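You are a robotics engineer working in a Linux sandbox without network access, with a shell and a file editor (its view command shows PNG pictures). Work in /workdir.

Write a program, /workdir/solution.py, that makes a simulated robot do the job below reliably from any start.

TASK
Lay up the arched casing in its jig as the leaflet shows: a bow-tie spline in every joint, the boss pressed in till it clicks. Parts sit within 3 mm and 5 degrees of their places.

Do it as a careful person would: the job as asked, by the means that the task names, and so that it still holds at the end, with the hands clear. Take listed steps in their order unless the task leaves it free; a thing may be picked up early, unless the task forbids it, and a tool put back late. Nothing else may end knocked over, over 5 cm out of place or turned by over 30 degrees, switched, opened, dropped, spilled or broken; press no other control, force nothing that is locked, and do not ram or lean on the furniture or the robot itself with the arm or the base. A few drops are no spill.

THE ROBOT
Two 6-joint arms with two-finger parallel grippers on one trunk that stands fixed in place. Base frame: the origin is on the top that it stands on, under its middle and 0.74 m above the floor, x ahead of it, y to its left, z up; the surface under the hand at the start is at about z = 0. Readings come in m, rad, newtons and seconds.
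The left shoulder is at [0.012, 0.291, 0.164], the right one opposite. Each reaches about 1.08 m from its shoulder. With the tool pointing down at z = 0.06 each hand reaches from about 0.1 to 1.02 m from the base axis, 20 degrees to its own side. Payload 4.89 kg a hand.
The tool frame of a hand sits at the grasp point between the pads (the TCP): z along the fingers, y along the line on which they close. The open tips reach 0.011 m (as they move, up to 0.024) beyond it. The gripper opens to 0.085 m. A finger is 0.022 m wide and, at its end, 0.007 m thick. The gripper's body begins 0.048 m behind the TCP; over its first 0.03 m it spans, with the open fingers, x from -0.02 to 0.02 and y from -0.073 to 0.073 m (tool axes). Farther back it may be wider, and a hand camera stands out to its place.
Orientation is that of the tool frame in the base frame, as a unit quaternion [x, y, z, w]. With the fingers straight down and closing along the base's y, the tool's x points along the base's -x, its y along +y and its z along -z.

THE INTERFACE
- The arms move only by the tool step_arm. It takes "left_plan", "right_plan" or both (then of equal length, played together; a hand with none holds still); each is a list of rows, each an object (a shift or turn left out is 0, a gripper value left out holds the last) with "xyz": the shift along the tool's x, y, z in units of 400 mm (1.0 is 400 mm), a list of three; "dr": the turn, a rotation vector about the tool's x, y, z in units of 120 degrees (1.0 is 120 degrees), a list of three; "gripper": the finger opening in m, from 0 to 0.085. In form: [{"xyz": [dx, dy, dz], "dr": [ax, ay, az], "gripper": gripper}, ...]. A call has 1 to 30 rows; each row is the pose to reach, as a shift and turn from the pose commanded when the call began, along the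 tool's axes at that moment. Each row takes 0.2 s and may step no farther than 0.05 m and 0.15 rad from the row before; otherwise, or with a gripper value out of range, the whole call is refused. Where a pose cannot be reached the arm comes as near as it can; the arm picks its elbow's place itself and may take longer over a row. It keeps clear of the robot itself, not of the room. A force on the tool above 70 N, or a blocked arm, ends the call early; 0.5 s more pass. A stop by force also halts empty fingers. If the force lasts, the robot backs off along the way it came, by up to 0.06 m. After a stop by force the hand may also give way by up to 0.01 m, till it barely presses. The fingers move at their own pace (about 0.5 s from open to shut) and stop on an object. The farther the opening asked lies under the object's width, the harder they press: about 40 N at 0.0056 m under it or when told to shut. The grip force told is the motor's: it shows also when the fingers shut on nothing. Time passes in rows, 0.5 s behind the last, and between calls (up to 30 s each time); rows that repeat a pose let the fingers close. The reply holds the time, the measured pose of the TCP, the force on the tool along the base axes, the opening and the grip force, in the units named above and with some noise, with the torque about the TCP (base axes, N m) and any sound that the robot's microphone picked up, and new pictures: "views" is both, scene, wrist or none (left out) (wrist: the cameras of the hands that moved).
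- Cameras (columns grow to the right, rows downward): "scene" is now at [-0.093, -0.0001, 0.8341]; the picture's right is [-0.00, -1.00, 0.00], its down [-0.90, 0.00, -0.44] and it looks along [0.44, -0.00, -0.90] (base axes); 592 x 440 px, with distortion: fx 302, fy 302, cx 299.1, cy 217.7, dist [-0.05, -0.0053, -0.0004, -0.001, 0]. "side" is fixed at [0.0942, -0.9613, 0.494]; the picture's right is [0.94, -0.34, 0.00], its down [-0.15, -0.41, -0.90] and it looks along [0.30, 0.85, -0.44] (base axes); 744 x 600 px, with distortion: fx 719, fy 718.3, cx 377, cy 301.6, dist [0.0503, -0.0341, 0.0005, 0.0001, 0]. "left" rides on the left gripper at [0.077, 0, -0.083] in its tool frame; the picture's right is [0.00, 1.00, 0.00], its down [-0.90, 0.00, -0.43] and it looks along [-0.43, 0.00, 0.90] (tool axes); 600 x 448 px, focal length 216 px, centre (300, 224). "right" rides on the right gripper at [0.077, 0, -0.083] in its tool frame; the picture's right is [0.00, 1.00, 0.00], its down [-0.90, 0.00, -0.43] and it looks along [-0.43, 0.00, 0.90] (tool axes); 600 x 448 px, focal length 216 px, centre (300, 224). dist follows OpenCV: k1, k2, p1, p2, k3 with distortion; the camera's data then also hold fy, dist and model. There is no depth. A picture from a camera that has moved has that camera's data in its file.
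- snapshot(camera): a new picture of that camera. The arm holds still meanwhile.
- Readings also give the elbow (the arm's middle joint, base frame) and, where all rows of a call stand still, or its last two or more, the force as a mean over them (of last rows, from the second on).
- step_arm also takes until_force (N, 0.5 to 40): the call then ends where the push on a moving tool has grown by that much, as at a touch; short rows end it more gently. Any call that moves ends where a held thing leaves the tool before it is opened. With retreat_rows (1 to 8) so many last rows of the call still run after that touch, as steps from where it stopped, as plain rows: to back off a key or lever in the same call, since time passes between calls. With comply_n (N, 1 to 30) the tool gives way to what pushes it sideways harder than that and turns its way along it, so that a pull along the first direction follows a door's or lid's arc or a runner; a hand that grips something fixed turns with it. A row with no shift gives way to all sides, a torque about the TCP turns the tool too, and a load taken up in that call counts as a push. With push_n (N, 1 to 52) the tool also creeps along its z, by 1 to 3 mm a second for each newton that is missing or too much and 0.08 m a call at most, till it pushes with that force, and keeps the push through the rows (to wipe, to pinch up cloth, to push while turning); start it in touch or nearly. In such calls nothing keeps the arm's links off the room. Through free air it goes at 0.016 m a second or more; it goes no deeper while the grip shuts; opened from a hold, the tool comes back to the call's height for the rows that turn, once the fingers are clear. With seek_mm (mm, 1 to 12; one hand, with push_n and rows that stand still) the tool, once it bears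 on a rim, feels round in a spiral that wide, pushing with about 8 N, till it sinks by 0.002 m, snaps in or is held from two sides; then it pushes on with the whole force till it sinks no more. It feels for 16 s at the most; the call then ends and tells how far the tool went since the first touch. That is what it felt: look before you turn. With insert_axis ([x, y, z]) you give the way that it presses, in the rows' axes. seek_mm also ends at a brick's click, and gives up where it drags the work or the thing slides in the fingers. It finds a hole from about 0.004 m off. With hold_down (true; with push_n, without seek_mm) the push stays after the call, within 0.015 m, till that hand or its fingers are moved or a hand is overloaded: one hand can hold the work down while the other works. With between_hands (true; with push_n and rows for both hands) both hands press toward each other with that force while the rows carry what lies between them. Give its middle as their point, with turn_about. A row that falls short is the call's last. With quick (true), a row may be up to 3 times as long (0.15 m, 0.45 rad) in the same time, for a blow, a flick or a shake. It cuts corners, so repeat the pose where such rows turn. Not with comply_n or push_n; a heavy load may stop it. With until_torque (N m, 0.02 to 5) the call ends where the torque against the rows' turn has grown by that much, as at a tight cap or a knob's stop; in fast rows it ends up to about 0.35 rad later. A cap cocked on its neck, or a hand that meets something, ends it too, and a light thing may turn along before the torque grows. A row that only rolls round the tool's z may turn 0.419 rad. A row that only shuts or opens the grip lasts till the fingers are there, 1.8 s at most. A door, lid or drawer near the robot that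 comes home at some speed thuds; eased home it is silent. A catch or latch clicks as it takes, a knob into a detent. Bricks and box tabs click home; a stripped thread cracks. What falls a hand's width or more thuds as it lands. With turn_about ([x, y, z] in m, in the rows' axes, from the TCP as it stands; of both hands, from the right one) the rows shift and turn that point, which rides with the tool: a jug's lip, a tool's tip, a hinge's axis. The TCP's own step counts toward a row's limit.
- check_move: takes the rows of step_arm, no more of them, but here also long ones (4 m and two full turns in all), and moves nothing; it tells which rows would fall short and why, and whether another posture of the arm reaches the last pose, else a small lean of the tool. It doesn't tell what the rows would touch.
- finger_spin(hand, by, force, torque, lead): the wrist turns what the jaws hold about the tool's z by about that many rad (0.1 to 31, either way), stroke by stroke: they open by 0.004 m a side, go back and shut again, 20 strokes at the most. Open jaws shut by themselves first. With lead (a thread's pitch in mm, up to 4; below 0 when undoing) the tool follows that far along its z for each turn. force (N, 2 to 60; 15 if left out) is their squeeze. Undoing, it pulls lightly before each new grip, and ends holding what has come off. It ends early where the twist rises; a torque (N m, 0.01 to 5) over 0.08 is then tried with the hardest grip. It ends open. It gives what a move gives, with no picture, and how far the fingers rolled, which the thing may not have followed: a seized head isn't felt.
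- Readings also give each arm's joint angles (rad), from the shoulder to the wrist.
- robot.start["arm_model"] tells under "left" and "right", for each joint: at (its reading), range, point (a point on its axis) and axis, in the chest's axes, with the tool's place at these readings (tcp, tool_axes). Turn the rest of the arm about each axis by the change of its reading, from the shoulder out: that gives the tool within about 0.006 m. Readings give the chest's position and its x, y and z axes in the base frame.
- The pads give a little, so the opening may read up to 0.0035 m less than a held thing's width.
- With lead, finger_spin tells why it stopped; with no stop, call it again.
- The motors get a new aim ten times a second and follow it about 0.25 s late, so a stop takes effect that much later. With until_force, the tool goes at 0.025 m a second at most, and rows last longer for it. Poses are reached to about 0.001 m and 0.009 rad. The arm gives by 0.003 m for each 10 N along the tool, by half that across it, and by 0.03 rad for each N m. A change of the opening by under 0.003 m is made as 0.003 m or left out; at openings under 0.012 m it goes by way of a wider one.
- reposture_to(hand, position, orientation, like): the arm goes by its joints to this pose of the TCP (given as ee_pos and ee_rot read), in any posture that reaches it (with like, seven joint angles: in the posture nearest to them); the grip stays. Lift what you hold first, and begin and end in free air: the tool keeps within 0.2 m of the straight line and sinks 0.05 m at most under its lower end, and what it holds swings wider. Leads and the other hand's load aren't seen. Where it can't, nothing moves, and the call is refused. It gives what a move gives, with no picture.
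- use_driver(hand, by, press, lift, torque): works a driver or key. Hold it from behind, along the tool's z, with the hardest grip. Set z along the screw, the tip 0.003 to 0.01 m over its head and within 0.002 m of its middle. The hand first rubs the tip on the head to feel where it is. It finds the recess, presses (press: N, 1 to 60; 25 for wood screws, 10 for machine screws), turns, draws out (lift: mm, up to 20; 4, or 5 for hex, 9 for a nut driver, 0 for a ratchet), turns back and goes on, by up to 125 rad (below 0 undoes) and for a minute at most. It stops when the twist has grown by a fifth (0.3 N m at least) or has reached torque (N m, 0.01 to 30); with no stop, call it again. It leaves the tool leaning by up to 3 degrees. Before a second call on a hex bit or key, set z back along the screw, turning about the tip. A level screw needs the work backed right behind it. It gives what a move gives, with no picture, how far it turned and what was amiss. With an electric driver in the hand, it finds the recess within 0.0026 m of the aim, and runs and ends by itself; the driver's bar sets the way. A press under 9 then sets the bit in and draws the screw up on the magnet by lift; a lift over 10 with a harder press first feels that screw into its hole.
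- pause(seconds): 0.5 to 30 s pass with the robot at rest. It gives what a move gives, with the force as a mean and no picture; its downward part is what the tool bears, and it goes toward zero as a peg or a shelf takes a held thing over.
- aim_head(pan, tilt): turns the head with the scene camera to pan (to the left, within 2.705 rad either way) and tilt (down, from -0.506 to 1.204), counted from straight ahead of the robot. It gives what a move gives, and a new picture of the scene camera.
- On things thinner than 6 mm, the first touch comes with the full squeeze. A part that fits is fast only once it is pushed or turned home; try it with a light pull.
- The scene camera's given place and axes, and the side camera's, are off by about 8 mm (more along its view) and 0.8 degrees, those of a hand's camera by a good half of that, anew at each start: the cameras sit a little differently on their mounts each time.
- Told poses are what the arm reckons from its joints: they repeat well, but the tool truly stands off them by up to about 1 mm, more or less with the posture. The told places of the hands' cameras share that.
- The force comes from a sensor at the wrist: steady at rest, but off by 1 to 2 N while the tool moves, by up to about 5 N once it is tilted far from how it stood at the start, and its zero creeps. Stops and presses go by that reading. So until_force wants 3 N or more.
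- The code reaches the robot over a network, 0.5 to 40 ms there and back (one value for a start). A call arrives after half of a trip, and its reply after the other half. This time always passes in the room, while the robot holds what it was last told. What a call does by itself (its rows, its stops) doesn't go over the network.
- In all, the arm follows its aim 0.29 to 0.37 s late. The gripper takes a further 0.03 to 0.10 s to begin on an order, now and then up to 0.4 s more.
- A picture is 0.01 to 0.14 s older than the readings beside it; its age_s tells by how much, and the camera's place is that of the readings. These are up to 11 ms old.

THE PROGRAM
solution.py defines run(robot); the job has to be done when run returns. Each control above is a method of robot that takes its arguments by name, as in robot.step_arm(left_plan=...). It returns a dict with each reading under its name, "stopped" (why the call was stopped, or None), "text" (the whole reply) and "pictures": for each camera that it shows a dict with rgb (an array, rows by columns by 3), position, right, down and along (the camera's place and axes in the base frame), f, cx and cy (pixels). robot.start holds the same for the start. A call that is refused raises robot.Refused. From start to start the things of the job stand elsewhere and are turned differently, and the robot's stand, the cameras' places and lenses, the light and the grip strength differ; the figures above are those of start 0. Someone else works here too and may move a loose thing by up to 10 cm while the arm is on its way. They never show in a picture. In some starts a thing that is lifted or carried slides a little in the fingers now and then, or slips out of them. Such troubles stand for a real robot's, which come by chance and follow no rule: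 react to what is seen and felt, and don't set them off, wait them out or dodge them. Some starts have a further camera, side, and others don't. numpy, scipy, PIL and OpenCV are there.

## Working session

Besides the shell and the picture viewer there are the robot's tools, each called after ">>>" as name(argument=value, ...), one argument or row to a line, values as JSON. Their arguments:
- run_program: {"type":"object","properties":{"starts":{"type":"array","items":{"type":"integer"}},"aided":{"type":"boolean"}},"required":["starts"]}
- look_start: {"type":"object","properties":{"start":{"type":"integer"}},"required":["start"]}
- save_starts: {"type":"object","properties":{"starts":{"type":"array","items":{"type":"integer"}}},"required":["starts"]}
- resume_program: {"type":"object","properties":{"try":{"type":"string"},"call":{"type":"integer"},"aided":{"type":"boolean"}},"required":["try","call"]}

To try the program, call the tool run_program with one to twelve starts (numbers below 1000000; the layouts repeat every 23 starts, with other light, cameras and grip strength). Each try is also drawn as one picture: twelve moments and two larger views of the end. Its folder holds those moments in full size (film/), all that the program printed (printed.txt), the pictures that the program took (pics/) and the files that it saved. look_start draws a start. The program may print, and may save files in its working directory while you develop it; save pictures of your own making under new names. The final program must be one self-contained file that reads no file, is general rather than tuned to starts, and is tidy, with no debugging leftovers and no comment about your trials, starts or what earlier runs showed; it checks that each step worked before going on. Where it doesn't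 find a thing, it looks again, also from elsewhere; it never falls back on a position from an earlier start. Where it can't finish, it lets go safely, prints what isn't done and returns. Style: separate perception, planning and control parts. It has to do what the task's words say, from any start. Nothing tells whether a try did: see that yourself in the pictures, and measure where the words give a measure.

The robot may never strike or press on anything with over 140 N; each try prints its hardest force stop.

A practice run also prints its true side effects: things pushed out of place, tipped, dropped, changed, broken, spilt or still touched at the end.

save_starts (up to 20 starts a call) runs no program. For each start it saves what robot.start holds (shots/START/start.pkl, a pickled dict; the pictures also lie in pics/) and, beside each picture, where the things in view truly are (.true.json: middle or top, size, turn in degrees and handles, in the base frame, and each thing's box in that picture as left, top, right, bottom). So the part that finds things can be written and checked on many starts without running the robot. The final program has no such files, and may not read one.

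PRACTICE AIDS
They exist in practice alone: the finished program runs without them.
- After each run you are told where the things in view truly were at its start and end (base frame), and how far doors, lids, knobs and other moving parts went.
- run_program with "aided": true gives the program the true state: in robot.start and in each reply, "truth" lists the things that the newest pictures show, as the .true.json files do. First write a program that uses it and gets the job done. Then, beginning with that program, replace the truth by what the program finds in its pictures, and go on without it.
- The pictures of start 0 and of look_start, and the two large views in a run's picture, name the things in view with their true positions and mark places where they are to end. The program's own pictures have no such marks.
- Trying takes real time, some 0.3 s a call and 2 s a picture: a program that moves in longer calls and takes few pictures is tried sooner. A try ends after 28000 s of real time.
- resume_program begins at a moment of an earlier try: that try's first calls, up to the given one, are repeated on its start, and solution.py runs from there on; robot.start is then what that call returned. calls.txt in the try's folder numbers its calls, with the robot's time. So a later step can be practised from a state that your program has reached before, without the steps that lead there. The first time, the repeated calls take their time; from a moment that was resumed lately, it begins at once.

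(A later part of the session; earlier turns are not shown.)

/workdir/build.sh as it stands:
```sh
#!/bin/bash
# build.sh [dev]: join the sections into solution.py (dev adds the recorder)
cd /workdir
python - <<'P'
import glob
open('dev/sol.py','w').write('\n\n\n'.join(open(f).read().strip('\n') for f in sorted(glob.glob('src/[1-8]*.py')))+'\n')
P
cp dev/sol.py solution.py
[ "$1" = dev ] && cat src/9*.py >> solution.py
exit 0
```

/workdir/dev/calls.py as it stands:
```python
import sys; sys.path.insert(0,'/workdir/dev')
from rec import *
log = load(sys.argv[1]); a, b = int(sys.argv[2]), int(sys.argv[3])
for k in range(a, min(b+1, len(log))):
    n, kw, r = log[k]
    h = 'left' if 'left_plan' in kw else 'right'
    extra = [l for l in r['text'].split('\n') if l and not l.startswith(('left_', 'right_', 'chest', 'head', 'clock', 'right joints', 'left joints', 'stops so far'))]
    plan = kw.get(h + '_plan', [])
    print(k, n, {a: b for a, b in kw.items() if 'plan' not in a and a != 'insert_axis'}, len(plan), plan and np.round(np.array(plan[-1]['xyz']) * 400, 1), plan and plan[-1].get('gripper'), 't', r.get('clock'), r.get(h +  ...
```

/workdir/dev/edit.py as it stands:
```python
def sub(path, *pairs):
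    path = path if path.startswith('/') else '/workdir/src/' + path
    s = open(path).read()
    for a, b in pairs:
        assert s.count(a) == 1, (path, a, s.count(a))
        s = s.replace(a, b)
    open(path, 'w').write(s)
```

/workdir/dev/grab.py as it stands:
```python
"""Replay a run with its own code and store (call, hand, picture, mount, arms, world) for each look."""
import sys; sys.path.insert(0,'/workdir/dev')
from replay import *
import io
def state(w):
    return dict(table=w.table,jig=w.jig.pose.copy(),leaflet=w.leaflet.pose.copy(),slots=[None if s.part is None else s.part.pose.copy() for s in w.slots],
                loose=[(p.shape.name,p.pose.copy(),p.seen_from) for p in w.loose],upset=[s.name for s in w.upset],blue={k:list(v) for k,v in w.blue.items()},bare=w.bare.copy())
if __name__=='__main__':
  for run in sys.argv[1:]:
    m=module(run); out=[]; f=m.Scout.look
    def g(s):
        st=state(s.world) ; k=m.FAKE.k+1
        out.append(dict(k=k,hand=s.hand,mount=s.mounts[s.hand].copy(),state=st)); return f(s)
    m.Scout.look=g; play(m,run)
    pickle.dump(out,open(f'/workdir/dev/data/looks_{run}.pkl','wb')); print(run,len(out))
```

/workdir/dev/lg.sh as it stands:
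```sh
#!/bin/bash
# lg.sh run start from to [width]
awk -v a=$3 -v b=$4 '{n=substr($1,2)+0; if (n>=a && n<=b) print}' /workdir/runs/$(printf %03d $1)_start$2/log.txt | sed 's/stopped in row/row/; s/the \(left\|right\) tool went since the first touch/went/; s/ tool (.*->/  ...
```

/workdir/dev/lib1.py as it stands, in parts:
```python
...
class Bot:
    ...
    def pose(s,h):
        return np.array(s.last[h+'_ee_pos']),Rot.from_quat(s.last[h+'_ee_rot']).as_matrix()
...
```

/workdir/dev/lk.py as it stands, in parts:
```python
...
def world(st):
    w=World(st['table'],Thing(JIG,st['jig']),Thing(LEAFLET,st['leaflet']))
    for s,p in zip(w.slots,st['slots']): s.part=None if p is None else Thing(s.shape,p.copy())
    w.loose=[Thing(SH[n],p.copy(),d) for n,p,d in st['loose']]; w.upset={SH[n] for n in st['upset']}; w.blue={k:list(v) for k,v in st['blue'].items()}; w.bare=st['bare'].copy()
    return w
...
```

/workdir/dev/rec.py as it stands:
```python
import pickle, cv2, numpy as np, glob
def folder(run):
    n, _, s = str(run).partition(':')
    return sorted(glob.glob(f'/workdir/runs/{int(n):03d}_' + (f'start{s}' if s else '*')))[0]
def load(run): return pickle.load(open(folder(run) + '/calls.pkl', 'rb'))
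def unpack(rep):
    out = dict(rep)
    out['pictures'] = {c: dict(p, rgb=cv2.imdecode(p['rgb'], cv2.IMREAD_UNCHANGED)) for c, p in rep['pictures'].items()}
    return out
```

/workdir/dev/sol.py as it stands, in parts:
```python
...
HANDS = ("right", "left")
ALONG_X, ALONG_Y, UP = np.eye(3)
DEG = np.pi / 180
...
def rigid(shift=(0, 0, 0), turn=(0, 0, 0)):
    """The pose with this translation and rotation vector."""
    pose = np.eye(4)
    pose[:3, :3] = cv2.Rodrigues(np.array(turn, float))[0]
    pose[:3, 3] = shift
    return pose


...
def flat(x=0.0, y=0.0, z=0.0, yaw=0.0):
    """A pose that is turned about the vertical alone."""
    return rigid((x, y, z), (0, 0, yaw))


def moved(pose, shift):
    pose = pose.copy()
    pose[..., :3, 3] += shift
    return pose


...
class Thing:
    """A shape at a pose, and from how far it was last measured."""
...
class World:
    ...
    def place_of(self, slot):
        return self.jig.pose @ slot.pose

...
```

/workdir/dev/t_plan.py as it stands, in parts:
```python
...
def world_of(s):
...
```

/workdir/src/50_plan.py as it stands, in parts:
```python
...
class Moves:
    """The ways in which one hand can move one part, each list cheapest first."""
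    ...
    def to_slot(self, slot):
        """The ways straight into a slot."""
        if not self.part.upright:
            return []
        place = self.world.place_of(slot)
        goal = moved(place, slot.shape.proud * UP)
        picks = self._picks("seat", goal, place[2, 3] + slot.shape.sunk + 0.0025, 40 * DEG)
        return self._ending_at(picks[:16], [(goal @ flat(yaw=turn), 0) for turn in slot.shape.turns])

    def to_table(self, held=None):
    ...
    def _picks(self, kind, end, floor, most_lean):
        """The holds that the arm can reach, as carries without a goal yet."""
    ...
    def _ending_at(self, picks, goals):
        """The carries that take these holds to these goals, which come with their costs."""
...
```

```bash
cd /workdir/dev && python - <<'E'
from edit import sub
sub('50_plan.py',('picks[:16]','picks'))
E
cd .. && ./build.sh && cd dev && cat > t_margin.py <<'E'
from t_plan import *
import collections
rng=np.random.default_rng(int(sys.argv[1])); stat=collections.defaultdict(list)
for s in map(int,sys.argv[2:]):
  for rep in range(2):
    W=world_of(s); W.jig.pose=W.jig.pose@flat(*rng.normal(0,.001,2),0,rng.normal(0,.003)); W.leaflet.pose=W.leaflet.pose@flat(*rng.normal(0,.003,2),0,rng.normal(0,.01)); W.loose=[]
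    for slot in W.slots:
        part=Thing(slot.shape,flat(0.36,W.jig.pose[1,3]-0.3,0,rng.uniform(-3,3))); W.loose=[part]
        r=sorted([c for h in HANDS for c in Moves(W,h,part).to_slot(slot)],key=lambda c:c.cost)
        stat[slot.name].append((len(r),r[0].cost if r else 99,s))
        slot.part=Thing(slot.shape,W.place_of(slot)@rigid(rng.normal(0,.0005,3),rng.normal(0,.006,3)))
for k,v in stat.items(): print(k,'fewest',[(n,s) for n,c,s in sorted(v)[:4]],'worst cost',round(max(c for _,c,_ in v),1))
E
(timeout 570 python t_margin.py 1 $(seq 0 11) > /tmp/p1.txt 2>&1 &  timeout 570 python t_margin.py 2 $(seq 12 22) > /tmp/p2.txt 2>&1; wait; cat /tmp/p1.txt /tmp/p2.txt | cut -c1-200)
```

```text
keystone fewest [(61, 4), (70, 1), (76, 4), (85, 1)] worst cost 0.0
right impost fewest [(30, 1), (52, 1), (54, 4), (64, 4)] worst cost 1.3
left impost fewest [(88, 4), (95, 1), (96, 4), (100, 1)] worst cost 0.0
lower right segment fewest [(37, 1), (51, 4), (54, 1), (70, 4)] worst cost 0.0
upper right segment fewest [(62, 1), (83, 1), (98, 4), (99, 0)] worst cost 0.0
lower left segment fewest [(64, 1), (65, 4), (71, 3), (76, 4)] worst cost 0.0
upper left segment fewest [(69, 1), (71, 4), (99, 0), (102, 4)] worst cost 0.0
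bottom right spline fewest [(86, 1), (110, 4), (114, 1), (115, 4)] worst cost 0.0
middle right spline fewest [(114, 9), (118, 4), (122, 1), (126, 1)] worst cost 0.0
top right spline fewest [(56, 4), (59, 4), (62, 1), (62, 1)] worst cost 0.0
bottom left spline fewest [(108, 1), (120, 1), (132, 4), (134, 4)] worst cost 0.0
middle left spline fewest [(104, 1), (115, 4), (120, 4), (130, 0)] worst cost 0.0
top left spline fewest [(3, 4), (6, 4), (6, 9), (8, 3)] worst cost 6.0
boss fewest [(947, 1), (1072, 4), (1079, 1), (1099, 4)] worst cost 0.0
keystone fewest [(76, 13), (87, 18), (87, 18), (91, 21)] worst cost 0.0
right impost fewest [(50, 18), (70, 18), (84, 13), (93, 13)] worst cost 0.2
left impost fewest [(73, 22), (80, 22), (102, 18), (102, 18)] worst cost 0.1
lower right segment fewest [(47, 18), (76, 18), (76, 12), (77, 13)] worst cost 0.0
upper right segment fewest [(66, 18), (94, 19), (102, 18), (104, 16)] worst cost 0.0
lower left segment fewest [(69, 20), (72, 17), (74, 15), (74, 18)] worst cost 0.0
upper left segment fewest [(71, 18), (102, 18), (104, 19), (105, 21)] worst cost 0.0
bottom right spline fewest [(114, 18), (116, 18), (162, 14), (162, 19)] worst cost 0.0
middle right spline fewest [(102, 18), (108, 21), (114, 20), (128, 18)] worst cost 0.0
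top right spline fewest [(65, 13), (66, 18), (66, 18), (76, 20)] worst cost 0.0
bottom left spline fewest [(117, 22), (118, 22), (128, 18), (136, 18)] worst cost 0.2
middle left spline fewest [(128, 13), (128, 18), (130, 18), (140, 13)] worst cost 0.0
top left spline fewest [(5, 18), (8, 12), (8, 15), (8, 20)] worst cost 6.0
boss fewest [(1062, 18), (1115, 21), (1133, 12), (1166, 13)] worst cost 0.0
```

```bash
cd /workdir/dev && ./lg.sh 14 42 255 272 220 | tail -8; grep -h -A4 DRAG ../runs/014_start37/log.txt | cut -c1-220;  ./lg.sh 14 37 305 335 200; python calls.py 14:42 262 272 2>&1 | cut -c1-200 | head -14
```

```text
#257 goal [-0.2 0.6 0.3]mm [ 0. -0.1 0.1]deg
#260 insert True [ 0.2 -0.2 0.2]mm [ 0.2 0.1 -0.1]deg
#263 inspect middle left spline [0.2 0.3 0. ]mm [-0. 0. 0.1]deg True
#263 == top left spline t=429.0
#263 DRAG spline (172.2,-151.4,0.0 yaw28.5 tilt0.0) right w0 cost 4.3 lean 0 -> (119.4,-168.4,0.0 yaw28.5 tilt0.0)
#266 look right 2 known, lacking [] strays 0
#271 look right 1 known, lacking ['spline'] strays 1
#271 FIND MISSING ['spline'] [ 0.1 -0.2 0. ]
#287 DRAG spline (254.7,-150.7,0.0 yaw90.0 tilt0.0) left w0 cost 2.8 lean 0 -> (319.3,-217.9,0.0 yaw90.0 tilt0.0)
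#290   look left 2 known, lacking [] strays 0
#295   look left 2 known, lacking [] strays 0
#295 SHIFT spline (260.7,-155.9,0.0 yaw90.4 tilt0.0) left w0.036 cost 0.7 lean 0 -> (319.3,-217.9,0.0 yaw90.4 tilt0.0)
#298   look left 2 known, lacking [] strays 0
#306 step_arm {'until_force': 5} ['row 3 (left hand): TOUCH'] [0.3189, -0.2181, 0.0259] [-0.5, 0.0, 1.0] 0.0361
#309 look left 2 known, lacking [] strays 0
#309 SEAT spline (319.1,-217.9,0.0 yaw90.3 tilt0.0) left w0.0166 cost 2.0 lean 10 -> (407.7,93.9,30.0 yaw9.0 tilt0.0)
#312 look left 2 known, lacking [] strays 0
#317 step_arm {} ['row 7 (left hand): the held thing left the tool'] [0.3995, -0.0253, 0.1141] [0.0, 0.5, -0.3] 0.0
#317 TRAVEL FAILED
#318 SETBACK a part slipped out of the fingers
#318 FIND MISSING ['spline'] [ 0.4 -0. 0.1]
#320 look left 1 known, lacking ['spline'] strays 0
#322 look left 1 known, lacking ['spline'] strays 0
#322 on jig spline: (409.0,-55.4,36.5 yaw-65.0 tilt84.2)
#322 SHIFT spline (409.0,-55.4,36.5 yaw-65.0 tilt84.2) left w0.036 cost 10.1 lean 38 -> (359.3,-217.9,0.0 yaw-65.0 tilt0.0)
#326 look left 2 known, lacking [] strays 0
#326 SETBACK a part is not where it was
#326 SHIFT spline (409.0,-55.4,36.5 yaw-65.0 tilt84.2) right w0.036 cost 10.2 lean 38 -> (419.3,-217.9,0.0 yaw-35.0 tilt0.0)
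#332 look right 2 known, lacking [] strays 0
262 step_arm {} 5 [  5.2   0.1 -59.8] None t 429.0 [0.3616, 0.0932, 0.1257] F [-0.9, -0.4, -0.4] gap 0.0488 0.0 []
263 snapshot {'camera': 'right'} 0 [] [] t None None F None gap None None ['taken']
264 step_arm {} 8 [301.6 -15.1  69.4] 0.0 t 432.7 [0.1715, -0.1513, 0.1095] F [0.1, 0.6, -0.4] gap 0.0 21.7 []
265 check_move {} 2 [-0.1 -0.  59.8] None t None None F None gap None None ['every row is in reach']
266 snapshot {'camera': 'right'} 0 [] [] t None None F None gap None None ['taken']
267 step_arm {} 2 [ 0.7 -0.5 24.8] None t 433.9 [0.1707, -0.1524, 0.0856] F [0.2, 0.0, 0.1] gap 0.0 21.6 []
268 step_arm {'until_force': 8} 2 [-0.2  0.1 35.1] None t 435.9 [0.1712, -0.1517, 0.0507] F [0.4, -0.1, 0.3] gap 0.0 22.6 []
269 step_arm {'push_n': 5} 12 [ 52.  -16.8  -0. ] None t 438.9 [0.1189, -0.1689, 0.0458] F [0.9, -0.3, -0.3] gap 0.0 21.8 []
270 step_arm {} 5 [ -0.1   0.  -60. ] None t 440.5 [0.1191, -0.1685, 0.106] F [0.0, 0.2, -0.4] gap 0.0 21.6 []
271 snapshot {'camera': 'right'} 0 [] [] t None None F None gap None None ['taken']
272 step_arm {} 9 [-19.2 -32.4 -31.1] 0.085 t 443.2 [0.1384, -0.201, 0.1367] F [-0.3, 0.0, -0.6] gap 0.0852 0.1 []
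```

```bash
cd /workdir/dev && python - <<'E'
from edit import sub
sub('50_plan.py',
('''        """The ways straight into a slot."""
        if not self.part.upright:
            return []
        place = self.world.place_of(slot)
        goal = moved(place, slot.shape.proud * UP)
        picks = self._picks("seat", goal, place[2, 3] + slot.shape.sunk + 0.0025, 40 * DEG)
        return self._ending_at(picks, [(goal @ flat(yaw=turn), 0) for turn in slot.shape.turns])
''','''        """The ways straight into a slot: with the fingertips low on the part, or higher where that is too tight."""
        if not self.part.upright:
            return []
        place = self.world.place_of(slot)
        goal = moved(place, slot.shape.proud * UP)
        goals = [(goal @ flat(yaw=turn), 0) for turn in slot.shape.turns]
        low, high = (place[2, 3] + slot.shape.sunk + above for above in (0.0025, 0.0055))
        return (self._ending_at(self._picks("seat", goal, low, 40 * DEG), goals)
                or [carry._replace(cost=carry.cost + 8)
                    for carry in self._ending_at(self._picks("seat", goal, high, 40 * DEG), goals)])
'''))
E
cd .. && ./build.sh && cd dev && (timeout 550 python t_plan.py $(seq 0 11) > /tmp/p1.txt 2>&1 &  timeout 550 python t_plan.py $(seq 12 22) > /tmp/p2.txt 2>&1; wait; cat /tmp/p1.txt /tmp/p2.txt | cut -c1-200)
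```

```text
0 14 impr30:3 [shift spl [ 0.21 -0.44]>[ 0.33 -0.32] l10:4]
1 13 [shift spl [ 0.21 -0.46]>[ 0.37 -0.52] r30:5]
2 13 [drag seg [0.19 0.45]>[0.32 0.49] l23:7]
3 15 keyl10:5 segl30:4
4 13 [shift spl [ 0.14 -0.53]>[ 0.29 -0.65] r30:5]
5 15 impr30:3 [drag seg [0.19 0.38]>[0.32 0.36] l23:7] [shift spl [ 0.22 -0.56]>[ 0.35 -0.54] r10:2]
6 15 [drag seg [0.21 0.38]>[0.33 0.4 ] r0:4] [shift spl [0.1  0.01]>[ 0.32 -0.22] l20:5]
7 14 [shift spl [ 0.03 -0.28]>[ 0.32 -0.22] l10:3]
8 14 segr30:4 splr0:4 [shift spl [ 0.2  -0.42]>[ 0.36 -0.29] r38:6]
9 14 [drag seg [0.19 0.37]>[0.31 0.41] l23:7]
10 15 segr20:3 [shift spl [ 0.2  -0.43]>[ 0.34 -0.25] l20:4]
11 13 segr30:4 [shift spl [ 0.2 -0.5]>[ 0.36 -0.54] r20:5] bosr30:3
12 13 
13 11 impr20:6 spll10:6
14 16 [drag spl [ 0.26 -0.15]>[ 0.32 -0.22] l0:3]
15 14 splr10:7 [shift spl [ 0.23 -0.5 ]>[ 0.38 -0.42] r20:5]
16 13 segl20:3
17 14 segr10:2!P1 [drag seg [0.11 0.29]>[0.1  0.21] r0:7] spll10:5
18 14 splr10:7 bosr20:3
19 13 impr20:5 [drag spl [ 0.17 -0.15]>[ 0.12 -0.16] r0:4] bosr30:3
20 17 
21 16 segr10:9!P1 [shift spl [ 0.18 -0.47]>[ 0.38 -0.39] r30:5] [shift spl [ 0.14 -0.56]>[ 0.35 -0.56] r38:6]
22 13 impl30:5 segr30:6 segl20:5
```

```bash
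cd /workdir && cat sab.sh && ./sab.sh 0.22 && grep -n "^_SABOTAGE" solution.py; cat dev/drops.py
```

```text
#!/bin/bash
cd /workdir; ./build.sh dev; sed -i "s/^_SABOTAGE = 0$/_SABOTAGE = $1/" solution.py; grep -n "^_SABOTAGE" solution.py; date
2093:_SABOTAGE = 0.22
2093:_SABOTAGE = 0.22
import sys,re,glob; sys.path.insert(0,'.')
from rec import *
for run in sys.argv[1:]:
  for f in sorted(glob.glob(f'/workdir/runs/{int(run):03d}_start*')):
    log=pickle.load(open(f+'/calls.pkl','rb')); txt=open(f+'/log.txt').read()
    sab=[int(x) for x in re.findall(r'#(\d+) SABOTAGE',txt)]
    for k in map(int,re.findall(r'#(\d+) SETBACK a part slipped',txt)):
        j=k
        h=None
        while not any(log[j][0]=='step_arm' and log[j][2][x+'_gripper_force']>5 and log[j][2][x+'_finger_gap']>0.008 for x in ('left','right')): j-=1
        h='left' if 'left_plan' in log[j][1] else 'right'
        def st(r): return {(t['name'][:3],tuple(np.round(np.array(t['centre'])*1000).astype(int).tolist()),t['yaw'],t['tilt']) for t in r.get('truth',[])}
        nxt=j+1
        while log[nxt][0]!='step_arm': nxt+=1
        last=nxt+1
        while log[last][0]!='snapshot': last+=1
        print(f[-11:].replace('_start',':'),k,'SAB ' if any(k-3<=s<=k for s in sab) else 'real',log[j][2][h+'_ee_pos'],'->',log[nxt][2][h+'_ee_pos'],len(log[nxt][1].get(h+'_plan',[])),[x for x in st(log[last][2])-st(log[j][2]) if x[0] not in ('lea','glu')],re.findall('heard.*',log[nxt][2]['text']))
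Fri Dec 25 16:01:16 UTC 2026
```

>>> run_program(
  starts=[24,26,27,30,31,33,7,16],
  aided=true,
)

```text
start 24: the program ran to its end; ended at 562 s after 329 calls; force stops 0; side effects: none; picture: runs/015_start24/film.png
truly, at the start (base frame, m): tapered keystone middle [0.004, -0.264, 0.015], turned -56.0 degrees; reeded impost block middle [0.376, -0.469, 0.011], turned 126.0 degrees; reeded impost block middle [0.507, -0.454, 0.011], turned -120.0 degrees; curved casing segment middle [0.12, 0.055, 0.011], turned -83.0 degrees; curved casing segment middle [0.194, 0.305, 0.011], turned 106.0 degrees; curved casing segment middle [0.245, 0.167, 0.011], turned 5.0 degrees; curved casing segment middle [0.39, 0.262, 0.011], turned -58.0 degrees; bow-tie spline middle [0.209, -0.456, 0.012], turned -164.0 degrees; bow-tie spline middle [0.264, -0.426, 0.012], turned -174.0 degrees; bow-tie spline middle [0.268, -0.595, 0.012], turned 85.0 degrees; bow-tie spline middle [0.12, -0.109, 0.012], turned -160.0 degrees; bow-tie spline middle [0.485, -0.552, 0.012], turned 26.0 degrees; bow-tie spline middle [0.529, -0.379, 0.012], turned -29.0 degrees; round walnut boss middle [0.191, -0.551, 0.01], turned -152.0 degrees; glued panel middle [0.4, -0.98, 0.07], turned 0.0 degrees; leaflet middle [0.628, -0.114, 0.133], turned -92.0 degrees
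truly, at the end (base frame, m): tapered keystone middle [0.422, -0.129, 0.033], turned -90.0 degrees; reeded impost block middle [0.232, -0.284, 0.029], turned -90.0 degrees; reeded impost block middle [0.232, 0.024, 0.029], turned -90.0 degrees; curved casing segment middle [0.387, -0.056, 0.029], turned -61.0 degrees; curved casing segment middle [0.308, 0.011, 0.029], turned -20.0 degrees; curved casing segment middle [0.308, -0.271, 0.029], turned -160.0 degrees; curved casing segment middle [0.387, -0.203, 0.029], turned -119.0 degrees; bow-tie spline middle [0.408, -0.106, 0.042], turned 9.0 degrees; bow-tie spline middle [0.356, -0.013, 0.042], turned -130.0 degrees; bow-tie spline middle [0.356, -0.247, 0.042], turned -50.0 degrees; bow-tie spline middle [0.256, -0.284, 0.042], turned 90.0 degrees; bow-tie spline middle [0.408, -0.154, 0.042], turned -10.0 degrees; bow-tie spline middle [0.256, 0.024, 0.042], turned -90.0 degrees; round walnut boss middle [0.446, -0.129, 0.05], turned 118.0 degrees
The casing is laid up, and the boss is home.
329 calls 633 s real 33 s cpu #159 there is no room for the fingers

start 26: the program ran to its end; ended at 599 s after 356 calls; force stops 0; side effects: none; picture: runs/015_start26/film.png
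truly, at the start (base frame, m): tapered keystone middle [0.223, -0.397, 0.015], turned -180.0 degrees; reeded impost block middle [0.41, -0.287, 0.011], turned -70.0 degrees; reeded impost block middle [0.55, -0.247, 0.011], turned 107.0 degrees; curved casing segment middle [0.256, 0.36, 0.011], turned -5.0 degrees; curved casing segment middle [0.207, 0.486, 0.011], turned 71.0 degrees; curved casing segment middle [0.392, 0.355, 0.011], turned -90.0 degrees; curved casing segment middle [0.539, 0.481, 0.011], turned 133.0 degrees; bow-tie spline middle [0.15, 0.052, 0.012], turned -173.0 degrees; bow-tie spline middle [0.072, -0.125, 0.012], turned 138.0 degrees; bow-tie spline middle [0.144, -0.202, 0.012], turned 61.0 degrees; bow-tie spline middle [0.22, -0.327, 0.012], turned 93.0 degrees; bow-tie spline middle [0.445, -0.41, 0.012], turned -29.0 degrees; bow-tie spline middle [0.349, -0.188, 0.012], turned 27.0 degrees; round walnut boss middle [0.31, -0.271, 0.01], turned -114.0 degrees; leaflet middle [0.632, 0.121, 0.133], turned -89.0 degrees
truly, at the end (base frame, m): tapered keystone middle [0.422, 0.07, 0.033], turned -90.0 degrees; reeded impost block middle [0.232, 0.224, 0.029], turned -90.0 degrees; reeded impost block middle [0.231, -0.084, 0.029], turned -90.0 degrees; curved casing segment middle [0.308, 0.211, 0.029], turned -20.0 degrees; curved casing segment middle [0.387, 0.144, 0.029], turned -61.0 degrees; curved casing segment middle [0.307, -0.071, 0.029], turned -159.0 degrees; curved casing segment middle [0.387, -0.003, 0.029], turned -119.0 degrees; bow-tie spline middle [0.255, -0.084, 0.042], turned 90.0 degrees; bow-tie spline middle [0.257, 0.224, 0.042], turned 90.0 degrees; bow-tie spline middle [0.408, 0.046, 0.042],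 turned -9.0 degrees; bow-tie spline middle [0.356, 0.187, 0.042], turned 50.0 degrees; bow-tie spline middle [0.408, 0.095, 0.042], turned 9.0 degrees; bow-tie spline middle [0.355, -0.047, 0.042], turned -50.0 degrees; round walnut boss middle [0.445, 0.07, 0.05], turned 134.0 degrees
The casing is laid up, and the boss is home.
356 calls 691 s real 48 s cpu SAB; #66 slip; SAB; #155 slip; SAB; #296 slip; SAB; #307 slip

start 27: the program ran to its end; ended at 617 s after 344 calls; force stops 0; side effects: none; picture: runs/015_start27/film.png
truly, at the start (base frame, m): tapered keystone middle [0.391, -0.399, 0.015], turned 71.0 degrees; reeded impost block middle [0.523, -0.464, 0.011], turned -107.0 degrees; reeded impost block middle [0.487, -0.573, 0.011], turned 97.0 degrees; curved casing segment middle [0.361, 0.146, 0.011], turned 0.0 degrees; curved casing segment middle [0.202, 0.214, 0.011], turned -38.0 degrees; curved casing segment middle [0.585, 0.146, 0.011], turned -6.0 degrees; curved casing segment middle [0.441, 0.321, 0.011], turned 33.0 degrees; bow-tie spline middle [0.284, -0.406, 0.012], turned 40.0 degrees; bow-tie spline middle [0.264, -0.543, 0.012], turned -49.0 degrees; bow-tie spline middle [0.424, -0.521, 0.012], turned -34.0 degrees; bow-tie spline middle [0.135, -0.528, 0.012], turned -26.0 degrees; bow-tie spline middle [0.065, -0.257, 0.012], turned -147.0 degrees; bow-tie spline middle [0.286, -0.608, 0.012], turned 22.0 degrees; round walnut boss middle [0.155, -0.271, 0.01], turned 108.0 degrees; glued panel middle [0.4, -0.98, 0.07], turned 0.0 degrees; leaflet middle [0.608, -0.171, 0.133], turned -92.0 degrees
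truly, at the end (base frame, m): tapered keystone middle [0.422, -0.13, 0.033], turned -90.0 degrees; reeded impost block middle [0.231, 0.024, 0.029], turned -90.0 degrees; reeded impost block middle [0.232, -0.284, 0.029], turned -90.0 degrees; curved casing segment middle [0.307, 0.011, 0.029], turned -20.0 degrees; curved casing segment middle [0.308, -0.271, 0.029], turned -160.0 degrees; curved casing segment middle [0.387, -0.056, 0.029], turned -61.0 degrees; curved casing segment middle [0.387, -0.204, 0.029], turned -119.0 degrees; bow-tie spline middle [0.408, -0.154, 0.042], turned -9.0 degrees; bow-tie spline middle [0.255, 0.024, 0.042], turned -90.0 degrees; bow-tie spline middle [0.256, -0.284, 0.042], turned 90.0 degrees; bow-tie spline middle [0.408, -0.106, 0.042], turned -171.0 degrees; bow-tie spline middle [0.356, -0.013, 0.042], turned -130.0 degrees; bow-tie spline middle [0.357, -0.247, 0.042], turned 131.0 degrees; round walnut boss middle [0.445, -0.13, 0.05], turned 103.0 degrees
The casing is laid up, and the boss is home.
344 calls 711 s real 37 s cpu #95 a part is not where it was; SAB; #194 slip

start 30: the program ran to its end; ended at 629 s after 403 calls; force stops 0; side effects: none; picture: runs/015_start30/film.png
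truly, at the start (base frame, m): tapered keystone middle [0.548, -0.241, 0.015], turned -94.0 degrees; reeded impost block middle [0.209, -0.204, 0.011], turned 96.0 degrees; reeded impost block middle [0.254, -0.367, 0.011], turned 88.0 degrees; curved casing segment middle [0.094, 0.238, 0.011], turned 4.0 degrees; curved casing segment middle [0.269, 0.375, 0.011], turned -2.0 degrees; curved casing segment middle [0.531, 0.381, 0.011], turned 168.0 degrees; curved casing segment middle [0.453, 0.509, 0.011], turned -31.0 degrees; bow-tie spline middle [0.106, 0.065, 0.012], turned 133.0 degrees; bow-tie spline middle [0.392, -0.485, 0.012], turned 163.0 degrees; bow-tie spline middle [0.034, -0.282, 0.012], turned 117.0 degrees; bow-tie spline middle [0.088, -0.081, 0.012], turned -35.0 degrees; bow-tie spline middle [0.275, -0.262, 0.012], turned 53.0 degrees; bow-tie spline middle [0.457, -0.293, 0.012], turned -86.0 degrees; round walnut boss middle [0.283, -0.46, 0.01], turned -165.0 degrees; leaflet middle [0.612, 0.094, 0.133], turned -88.0 degrees
truly, at the end (base frame, m): tapered keystone middle [0.422, 0.071, 0.033], turned -90.0 degrees; reeded impost block middle [0.231, -0.084, 0.029], turned -90.0 degrees; reeded impost block middle [0.232, 0.224, 0.029], turned -90.0 degrees; curved casing segment middle [0.094, 0.238, 0.011], turned 4.0 degrees; curved casing segment middle [0.42, 0.446, 0.011], turned -2.0 degrees; curved casing segment middle [0.346, 0.025, 0.046], turned -116.0 degrees; curved casing segment middle [0.308, -0.071, 0.029], turned -160.0 degrees; bow-tie spline middle [0.106, 0.065, 0.012], turned 133.0 degrees; bow-tie spline middle [0.392, -0.485, 0.012], turned 163.0 degrees; bow-tie spline middle [0.034, -0.282, 0.012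], turned 117.0 degrees; bow-tie spline middle [0.088, -0.081, 0.012], turned -35.0 degrees; bow-tie spline middle [0.275, -0.262, 0.012], turned 53.0 degrees; bow-tie spline middle [0.457, -0.293, 0.012], turned -86.0 degrees; round walnut boss middle [0.283, -0.46, 0.01], turned -165.0 degrees
Stopped: at the upper right segment, a part slipped out of the fingers.
Not done: upper right segment, lower left segment, upper left segment, bottom right spline, middle right spline, top right spline, bottom left spline, middle left spline, top left spline, boss.
403 calls 709 s real 92 s cpu SAB; #127 slip

start 31: the program ran to its end; ended at 3147 s after 1482 calls; force stops 0; side effects: none; picture: runs/015_start31/film.png
truly, at the start (base frame, m): tapered keystone middle [0.365, -0.347, 0.015], turned -1.0 degrees; reeded impost block middle [0.272, -0.331, 0.011], turned -179.0 degrees; reeded impost block middle [0.473, -0.356, 0.011], turned -97.0 degrees; curved casing segment middle [0.1, 0.293, 0.011], turned 164.0 degrees; curved casing segment middle [0.422, 0.336, 0.011], turned -100.0 degrees; curved casing segment middle [0.533, 0.313, 0.011], turned 97.0 degrees; curved casing segment middle [0.415, 0.49, 0.011], turned -1.0 degrees; bow-tie spline middle [0.201, -0.417, 0.012], turned -129.0 degrees; bow-tie spline middle [0.457, -0.203, 0.012], turned 98.0 degrees; bow-tie spline middle [0.525, -0.285, 0.012], turned 115.0 degrees; bow-tie spline middle [0.129, -0.072, 0.012], turned -92.0 degrees; bow-tie spline middle [0.35, -0.491, 0.012], turned 137.0 degrees; bow-tie spline middle [0.117, -0.213, 0.012], turned 53.0 degrees; round walnut boss middle [0.414, -0.428, 0.01], turned 106.0 degrees; leaflet middle [0.604, 0.005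, 0.133], turned -88.0 degrees
truly, at the end (base frame, m): tapered keystone middle [0.422, 0.02, 0.033], turned -90.0 degrees; reeded impost block middle [0.232, 0.174, 0.029], turned -90.0 degrees; reeded impost block middle [0.231, -0.134, 0.029], turned -90.0 degrees; curved casing segment middle [0.387, 0.093, 0.029], turned -61.0 degrees; curved casing segment middle [0.307, -0.121, 0.029], turned -160.0 degrees; curved casing segment middle [0.308, 0.16, 0.029], turned -20.0 degrees; curved casing segment middle [0.386, -0.054, 0.029], turned -119.0 degrees; bow-tie spline middle [0.408, 0.043, 0.042], turned -171.0 degrees; bow-tie spline middle [0.357, 0.136, 0.042], turned 49.0 degrees; bow-tie spline middle [0.256, 0.173, 0.042], turned 90.0 degrees; bow-tie spline middle [0.255, -0.134, 0.042], turned -91.0 degrees; bow-tie spline middle [0.408, -0.005, 0.042], turned 170.0 degrees; bow-tie spline middle [0.355, -0.098, 0.042], turned -49.0 degrees; round walnut boss middle [0.447, 0.013, 0.058], turned -143.0 degrees
Stopped: at the boss, no boss was found.
Not done: boss.
1482 calls 2645 s real 158 s cpu SAB; #186 slip; SAB; #264 slip; #355 slip; #368 slip; SAB; #468 slip; SAB; #499 slip; SAB; #534 slip; #538 no boss can be reached; SAB; #547 slip; #610 no boss was found; #668 no boss was found; #732 no boss was found; #805 no boss was found; #861 no boss was found; #919 no boss was found; #976 no boss was found; #1035 no boss was found; #1098 no boss was found; #1169 no boss was found; #1231 no b

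start 33: the program ran to its end; ended at 1295 s after 642 calls; force stops 0; side effects: none; picture: runs/015_start33/film.png
truly, at the start (base frame, m): tapered keystone middle [0.017, -0.151, 0.015], turned -64.0 degrees; reeded impost block middle [0.463, -0.252, 0.011], turned -24.0 degrees; reeded impost block middle [0.141, -0.289, 0.011], turned -112.0 degrees; curved casing segment middle [0.259, 0.4, 0.011], turned 15.0 degrees; curved casing segment middle [0.367, 0.571, 0.011], turned 0.0 degrees; curved casing segment middle [0.585, 0.325, 0.011], turned 171.0 degrees; curved casing segment middle [0.51, 0.43, 0.011], turned -13.0 degrees; bow-tie spline middle [0.367, -0.324, 0.012], turned -82.0 degrees; bow-tie spline middle [0.376, -0.191, 0.012], turned -61.0 degrees; bow-tie spline middle [0.229, -0.216, 0.012], turned -55.0 degrees; bow-tie spline middle [0.124, -0.117, 0.012], turned -6.0 degrees; bow-tie spline middle [0.245, -0.363, 0.012], turned -159.0 degrees; bow-tie spline middle [0.196, -0.431, 0.012], turned -156.0 degrees; round walnut boss middle [0.271, -0.425, 0.01], turned 39.0 degrees; leaflet middle [0.609, 0.037, 0.133], turned -90.0 degrees
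truly, at the end (base frame, m): tapered keystone middle [0.422, 0.069, 0.033], turned -90.0 degrees; reeded impost block middle [0.231, 0.224, 0.029], turned 90.0 degrees; reeded impost block middle [0.232, -0.084, 0.029], turned -90.0 degrees; curved casing segment middle [0.308, -0.071, 0.029], turned -160.0 degrees; curved casing segment middle [0.387, -0.004, 0.029], turned -119.0 degrees; curved casing segment middle [0.388, 0.142, 0.029], turned -61.0 degrees; curved casing segment middle [0.307, 0.211, 0.029], turned -20.0 degrees; bow-tie spline middle [0.245, 0.211, 0.05], turned 77.0 degrees; bow-tie spline middle [0.256, -0.084, 0.042], turned 90.0 degrees; bow-tie spline middle [0.409, 0.045, 0.042], turned 171.0 degrees; bow-tie spline middle [0.356, -0.048, 0.042], turned 130.0 degrees; bow-tie spline middle [0.245, -0.363, 0.012], turned -159.0 degrees; bow-tie spline middle [0.196, -0.431, 0.012], turned -156.0 degrees; round walnut boss middle [0.271, -0.425, 0.01], turned 39.0 degrees
Stopped: at the bottom left spline, the fingers did not shut on the part.
Not done: bottom left spline, middle left spline, top left spline, boss.
642 calls 1441 s real 108 s cpu SAB; #65 slip; SAB; #288 the part does not go in; #290 slip; #367 the part does not go in; SAB; #402 slip; #443 the part does not go in; SAB; #445 slip; #482 the part does not go in; SAB; #498 slip; SAB; #509 slip; SAB; #539 slip; #552 the fingers did not shut on the part; #555 there is no room for the fingers; #569 the fingers did not shut on the part; #579 the fingers did not shut on the part; #

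start 7: the program ran to its end; ended at 621 s after 354 calls; force stops 0; side effects: none; picture: runs/015_start7/film.png
truly, at the start (base frame, m): tapered keystone middle [0.548, -0.241, 0.015], turned -94.0 degrees; reeded impost block middle [0.209, -0.204, 0.011], turned 96.0 degrees; reeded impost block middle [0.254, -0.367, 0.011], turned 88.0 degrees; curved casing segment middle [0.094, 0.238, 0.011], turned 4.0 degrees; curved casing segment middle [0.269, 0.375, 0.011], turned -2.0 degrees; curved casing segment middle [0.531, 0.381, 0.011], turned 168.0 degrees; curved casing segment middle [0.453, 0.509, 0.011], turned -31.0 degrees; bow-tie spline middle [0.106, 0.065, 0.012], turned 133.0 degrees; bow-tie spline middle [0.392, -0.485, 0.012], turned 163.0 degrees; bow-tie spline middle [0.034, -0.282, 0.012], turned 117.0 degrees; bow-tie spline middle [0.088, -0.081, 0.012], turned -35.0 degrees; bow-tie spline middle [0.275, -0.262, 0.012], turned 53.0 degrees; bow-tie spline middle [0.457, -0.293, 0.012], turned -86.0 degrees; round walnut boss middle [0.283, -0.46, 0.01], turned -165.0 degrees; leaflet middle [0.612, 0.094, 0.133], turned -88.0 degrees
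truly, at the end (base frame, m): tapered keystone middle [0.422, 0.07, 0.033], turned -90.0 degrees; reeded impost block middle [0.232, -0.084, 0.029], turned -90.0 degrees; reeded impost block middle [0.232, 0.224, 0.029], turned -90.0 degrees; curved casing segment middle [0.387, 0.144, 0.029], turned -60.0 degrees; curved casing segment middle [0.308, 0.211, 0.029], turned -20.0 degrees; curved casing segment middle [0.387, -0.003, 0.029], turned -119.0 degrees; curved casing segment middle [0.308, -0.071, 0.029], turned -160.0 degrees; bow-tie spline middle [0.356, 0.187, 0.042], turned 50.0 degrees; bow-tie spline middle [0.256, 0.225, 0.042], turned -90.0 degrees; bow-tie spline middle [0.408, 0.095, 0.042], turned 9.0 degrees; bow-tie spline middle [0.256, -0.084, 0.042], turned 90.0 degrees; bow-tie spline middle [0.357, -0.047, 0.042], turned -50.0 degrees; bow-tie spline middle [0.408, 0.046, 0.042], turned 171.0 degrees; round walnut boss middle [0.445, 0.07, 0.05], turned 98.0 degrees
The casing is laid up, and the boss is home.
354 calls 654 s real 39 s cpu SAB; #236 slip; #268 a part is not where it was

start 16: the program ran to its end; ended at 938 s after 542 calls; force stops 0; side effects: none; picture: runs/015_start16/film.png
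truly, at the start (base frame, m): tapered keystone middle [0.343, -0.471, 0.015], turned 104.0 degrees; reeded impost block middle [0.383, -0.238, 0.011], turned 54.0 degrees; reeded impost block middle [0.621, -0.238, 0.011], turned 70.0 degrees; curved casing segment middle [0.206, 0.374, 0.011], turned 1.0 degrees; curved casing segment middle [0.235, 0.544, 0.011], turned 138.0 degrees; curved casing segment middle [0.482, 0.371, 0.011], turned -130.0 degrees; curved casing segment middle [0.455, 0.524, 0.011], turned -114.0 degrees; bow-tie spline middle [0.248, -0.238, 0.012], turned 37.0 degrees; bow-tie spline middle [0.116, -0.298, 0.012], turned 153.0 degrees; bow-tie spline middle [0.478, -0.301, 0.012], turned 82.0 degrees; bow-tie spline middle [0.125, 0.006, 0.012], turned -154.0 degrees; bow-tie spline middle [0.279, -0.348, 0.012], turned 180.0 degrees; bow-tie spline middle [0.45, -0.42, 0.012], turned 105.0 degrees; round walnut boss middle [0.364, -0.321, 0.01], turned -54.0 degrees; leaflet middle [0.606, 0.057, 0.133], turned -94.0 degrees
truly, at the end (base frame, m): tapered keystone middle [0.422, 0.07, 0.033], turned -90.0 degrees; reeded impost block middle [0.232, -0.084, 0.029], turned -90.0 degrees; reeded impost block middle [0.232, 0.224, 0.029], turned -90.0 degrees; curved casing segment middle [0.308, -0.071, 0.029], turned -160.0 degrees; curved casing segment middle [0.387, 0.144, 0.029], turned -61.0 degrees; curved casing segment middle [0.387, -0.004, 0.029], turned -120.0 degrees; curved casing segment middle [0.308, 0.211, 0.029], turned -20.0 degrees; bow-tie spline middle [0.256, -0.084, 0.042], turned -90.0 degrees; bow-tie spline middle [0.408, 0.094, 0.042], turned -171.0 degrees; bow-tie spline middle [0.408, 0.046,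 0.042], turned -9.0 degrees; bow-tie spline middle [0.256, 0.224, 0.042], turned -90.0 degrees; bow-tie spline middle [0.356, -0.048, 0.042], turned 130.0 degrees; bow-tie spline middle [0.356, 0.187, 0.042], turned 50.0 degrees; round walnut boss middle [0.445, 0.07, 0.05], turned -158.0 degrees
The casing is laid up, and the boss is home.
542 calls 968 s real 66 s cpu #67 slip; SAB; #286 slip; #294 there is no room for the fingers; SAB; #318 slip; SAB; #360 slip; SAB; #386 slip; SAB; #412 slip; SAB; #426 slip; SAB; #440 slip
```

```bash
cd /workdir/dev && (timeout 560 python grab.py 15:30 15:33 | tail -1 & timeout 560 python grab.py 15:31 | tail -1; wait); python drops.py 15 | cut -c1-210; ./lg.sh 15 30 120 175 150
```

```text
15:31 399
15:33 69
015:16 67 real [0.3829, -0.2381, 0.0876] -> [0.2888, -0.1221, 0.1005] 20 [('ree', (294, -131, 35), -148.0, 0)] []
015:16 286 SAB  [0.1217, -0.2887, 0.0969] -> [0.4076, 0.1043, 0.1252] 18 [('bow', (348, 116, 34), -78.0, 90), ('bow', (408, 45, 42), -9.0, 0)] []
015:16 318 SAB  [0.5087, 0.3456, 0.0981] -> [0.407, 0.1047, 0.1283] 21 [('bow', (502, 151, 10), 3.0, 90)] []
015:16 360 SAB  [0.534, 0.3809, 0.0868] -> [0.5392, 0.3802, 0.0863] 9 [('bow', (538, 381, 10), -65.0, 90)] []
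015:16 386 SAB  [0.5101, 0.3707, 0.0858] -> [0.4798, 0.3711, 0.0863] 18 [('bow', (500, 364, 10), 172.0, 90)] []
015:16 412 SAB  [0.444, 0.1915, 0.1171] -> [0.4081, 0.1033, 0.1277] 15 [('bow', (420, 120, 52), -9.0, 0)] []
015:16 426 SAB  [0.4193, 0.1098, 0.1383] -> [0.4082, 0.1047, 0.1284] 20 [('bow', (320, 142, 34), 167.0, 90)] []
015:16 440 SAB  [0.3149, 0.1039, 0.118] -> [0.379, 0.4122, 0.0825] 20 [('bow', (300, 272, 34), 111.0, 90)] []
015:26 66 SAB  [0.2987, -0.1313, 0.1004] -> [0.2331, -0.0841, 0.1048] 12 [('ree', (208, -60, 35), -72.0, 0)] []
015:26 155 SAB  [0.2649, 0.3618, 0.0911] -> [0.3186, 0.211, 0.1089] 10 [('cur', (315, 249, 35), -19.0, 0)] []
015:26 296 SAB  [0.4509, -0.4023, 0.0975] -> [0.4073, 0.1047, 0.1266] 19 [('bow', (520, 16, 12), -162.0, 180)] []
015:26 307 SAB  [0.5031, 0.0106, 0.0871] -> [0.5432, -0.1686, 0.0873] 13 [('bow', (548, -160, 12), -160.0, 180)] []
015:27 194 SAB  [0.2861, -0.6081, 0.0958] -> [0.3555, -0.2483, 0.1261] 15 [('bow', (400, -374, 12), -17.0, 0)] ['heard: thud']
015:30 127 SAB  [0.269, 0.0979, 0.1089] -> [0.3906, -0.0058, 0.1066] 10 [('cur', (346, 25, 46), -116.0, 25)] []
015:31 186 SAB  [0.2365, -0.1206, 0.1213] -> [0.2557, -0.1348, 0.1256] 7 [('bow', (241, -124, 52), 101.0, 0)] []
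015:31 264 SAB  [0.3503, -0.4908, 0.0957] -> [0.2559, -0.1341, 0.1247] 19 [('bow', (363, -307, 12), -157.0, 0)] []
015:31 355 real [0.1168, -0.2135, 0.0954] -> [0.1432, -0.2029, 0.1003] 20 [('bow', (127, -210, 12), 44.0, 0)] []
015:31 368 real [0.241, -0.1245, 0.1354] -> [0.2461, -0.1279, 0.1322] 20 [('bow', (245, -126, 52), 57.0, 0)] []
015:31 468 SAB  [0.2168, -0.3981, 0.0869] -> [0.3734, -0.2616, 0.0859] 10 [('bow', (347, -293, 12), -127.0, 0)] []
015:31 499 SAB  [0.4142, -0.4271, 0.0914] -> [0.4442, 0.0208, 0.133] 15 [('rou', (431, -261, 11), -124.0, 46)] []
015:31 534 SAB  [0.3576, -0.2616, 0.091] -> [0.444, 0.0196, 0.1349] 19 [('rou', (499, -143, 14), -90.0, 152)] []
015:31 547 SAB  [0.4901, -0.1433, 0.0927] -> [0.4393, 0.0277, 0.1356] 14 [('rou', (447, 13, 58), -143.0, 180)] []
015:33 65 SAB  [0.4637, -0.253, 0.0875] -> [0.3541, -0.1406, 0.0971] 20 [('ree', (482, -182, 11), 121.0, 180), ('bow', (377, -191, 12), -61.0, 0)] []
015:33 290 SAB  [0.2571, 0.2256, 0.0741] -> [0.2575, 0.2265, 0.1313] 7 [('bow', (257, 227, 52), -90.0, 0), ('ree', (232, 224, 29), 90.0, 180)] []
015:33 402 SAB  [0.2606, 0.2245, 0.0753] -> [0.2614, 0.2228, 0.1317] 7 [('bow', (260, 224, 52), -90.0, 0)] []
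015:33 445 SAB  [0.262, 0.215, 0.1307] -> [0.3882, 0.3506, 0.0929] 10 [('bow', (363, 328, 12), -88.0, 0)] []
015:33 498 SAB  [0.3885, 0.3602, 0.0956] -> [0.2565, 0.2225, 0.1246] 8 [('bow', (347, 320, 12), -107.0, 0)] []
015:33 509 SAB  [0.3474, 0.3193, 0.0955] -> [0.2567, 0.2227, 0.1255] 7 [('bow', (344, 315, 10), 67.0, 90)] []
015:33 539 SAB  [0.254, 0.2253, 0.0751] -> [0.2548, 0.2246, 0.1319] 10 [('bow', (255, 220, 50), 66.0, 90)] []
/015:7 236 SAB  [0.3909, -0.485, 0.0951] -> [0.498, -0.1554, 0.1102] 20 [('bow', (489, -317, 12), -105.0, 0)] []
#126 SABOTAGE
#127 SETBACK a part slipped out of the fingers
#127 FIND MISSING ['segment'] [ 0.4 -0. 0.1]
#129 look left 9 known, lacking ['segment'] strays 0
#131 look left 9 known, lacking ['segment'] strays 0
#131 on jig segment: (353.6,20.8,37.4 yaw-115.6 tilt25.3)
#131 SHIFT segment (267.8,378.4,-0.0 yaw-1.1 tilt0.0) left w0.0525 cost 2.1 lean 10 -> (390.9,400.3,0.0 yaw-1.1 tilt0.0)
#134 look left 10 known, lacking [] strays 0
#138 set down at (390.9,400.3,0.0 yaw-1.1 tilt0.0)
#142 step_arm {'until_force': 5} ['row 3 (left hand): TOUCH'] [0.3934, 0.4004, 0.0255] [-0.1, 0.3, 0.7] 0.0527
#145 look left 10 known, lacking [] strays 0
#145 SHIFT segment (391.6,400.7,-0.0 yaw-1.3 tilt0.0) left w0.0525 cost 0.3 lean 0 -> (400.9,430.3,0.0 yaw-1.3 tilt0.0)
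#148 look left 10 known, lacking [] strays 0
#152 set down at (400.9,430.3,0.0 yaw-1.3 tilt0.0)
#156 step_arm {'until_force': 5} ['row 3 (left hand): TOUCH'] [0.4005, 0.4302, 0.0238] [-0.6, 0.1, 1.3] 0.0524
#159 look left 10 known, lacking [] strays 0
#159 SHIFT segment (401.2,430.0,-0.0 yaw-1.6 tilt0.0) left w0.0525 cost 0.3 lean 0 -> (400.9,460.3,0.0 yaw-1.6 tilt0.0)
#162 look left 10 known, lacking [] strays 0
#166 set down at (400.9,460.3,0.0 yaw-1.6 tilt0.0)
#170 step_arm {'until_force': 5} ['row 3 (left hand): TOUCH'] [0.4014, 0.4604, 0.0236] [0.0, 0.1, 0.6] 0.0524
#173 look left 10 known, lacking [] strays 0
#173 SHIFT segment (400.9,460.5,0.0 yaw-1.4 tilt0.0) left w0.0525 cost 0.3 lean 0 -> (400.9,490.3,0.0 yaw-1.4 tilt0.0)
```

```bash
cd /workdir/dev && ./lg.sh 15 33 52 125 150; echo; ./lg.sh 15 31 525 575 150
```

```text
#54 inspect keystone [-0.2 0.2 -0.7]mm [-0.1 0. 0.4]deg True
#54 == right impost t=109.3
#54 SEAT impost (464.2,-253.5,0.0 yaw-23.2 tilt0.0) right w0.06 cost 0.0 lean 0 -> (233.4,-85.0,18.0 yaw-89.8 tilt0.0)
#58 look right 13 known, lacking [] strays 0
#63 SABOTAGE
#65 SETBACK a part slipped out of the fingers
#65 FIND MISSING ['impost'] [ 0.2 -0.1 0.1]
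#68 look right 12 known, lacking ['impost'] strays 1
#70 look right 12 known, lacking ['impost'] strays 0
#70 on jig impost: False
#76 look right 13 known, lacking [] strays 0
#76 SEAT impost (142.2,-290.0,-0.0 yaw-112.1 tilt0.0) left w0.048 cost 0.2 lean 0 -> (233.4,-85.0,18.0 yaw-89.8 tilt0.0)
#83 look left 13 known, lacking [] strays 0
#90 hold [0.2 0.1 0.1]mm [ 0. -0.1 0.1]deg
#90 goal [-0.5 -1.1 0.6]mm [ 0.1 -0. -0. ]deg
#93 step_arm {'until_force': 10} ['row 4 (left hand): TOUCH'] [0.2328, -0.0861, 0.0528] [-0.9, 0.3, 0.1] 0.048
#95 step_arm {'push_n': 12, 'seek_mm': 3} ['went: [-0.0014, 0.0014, -0.0038]', 'row 4 (left hand): SANK'] [0.2313, -0.0848, 0.049] [-0.1, -1.0, 0.5] 0
#95 insert True [-0.6 -1.1 0.1]mm [ 0.1 -0.2 -0.1]deg
#98 inspect right impost [ 0.3 -1.6 -0.2]mm [0. 0.1 0.1]deg True
#98 == left impost t=210.8
#98 SEAT impost (481.8,-183.2,-0.0 yaw-58.7 tilt0.0) right w0.048 cost 2.3 lean 20 -> (232.5,223.0,18.0 yaw-89.8 tilt0.0)
#105 look right 12 known, lacking [] strays 0
#112 hold [ 0. -0.2 -0. ]mm [-0.1 0.4 -0. ]deg
#112 goal [-0.2 0.2 0.1]mm [ 0. -0.1 0.1]deg
#116 insert True [-0.2 -0.1 -0.3]mm [-0. -0.2 0.3]deg
#119 inspect left impost [-0.3 -0.1 -0.3]mm [ 0.1 -0.2 0.5]deg True
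#119 == lower right segment t=248.4
#119 SEAT segment (259.0,402.5,-0.0 yaw15.0 tilt0.0) right w0.0525 cost 0.0 lean 0 -> (310.7,-75.2,18.0 yaw-159.6 tilt0.0)
#123 look right 11 known, lacking [] strays 0

#525 look left 1 known, lacking [] strays 0
#525 SEAT boss (357.6,-262.6,-0.0 yaw22.2 tilt0.0) left w0.027 cost 0.0 lean 0 -> (444.4,20.3,43.0 yaw-89.8 tilt0.0)
#528 look left 1 known, lacking [] strays 0
#533 SABOTAGE
#534 SETBACK a part slipped out of the fingers
#534 FIND MISSING ['boss'] [0.4 0. 0.1]
#536 look left 1 known, lacking [] strays 0
#538 look left 1 known, lacking [] strays 0
#538 SETBACK no boss can be reached
#538 SEAT boss (501.5,-141.2,0.0 yaw0.5 tilt0.0) left w0.027 cost 1.0 lean 10 -> (444.4,20.3,43.0 yaw-59.8 tilt0.0)
#541 look left 1 known, lacking [] strays 0
#546 SABOTAGE
#547 SETBACK a part slipped out of the fingers
#547 FIND MISSING ['boss'] [0.4 0. 0.1]
#549 look left 0 known, lacking ['boss'] strays 0
#551 look left 0 known, lacking ['boss'] strays 0
#551 on jig boss: False
#557 look left 0 known, lacking ['boss'] strays 0
#559 look left 0 known, lacking ['boss'] strays 0
#561 look left 0 known, lacking ['boss'] strays 0
#563 look left 0 known, lacking ['boss'] strays 0
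#567 look right 0 known, lacking ['boss'] strays 0
#571 look right 0 known, lacking ['boss'] strays 0
#573 look right 0 known, lacking ['boss'] strays 0
#573 on jig boss: False
#575 look right 0 known, lacking ['boss'] strays 0
```

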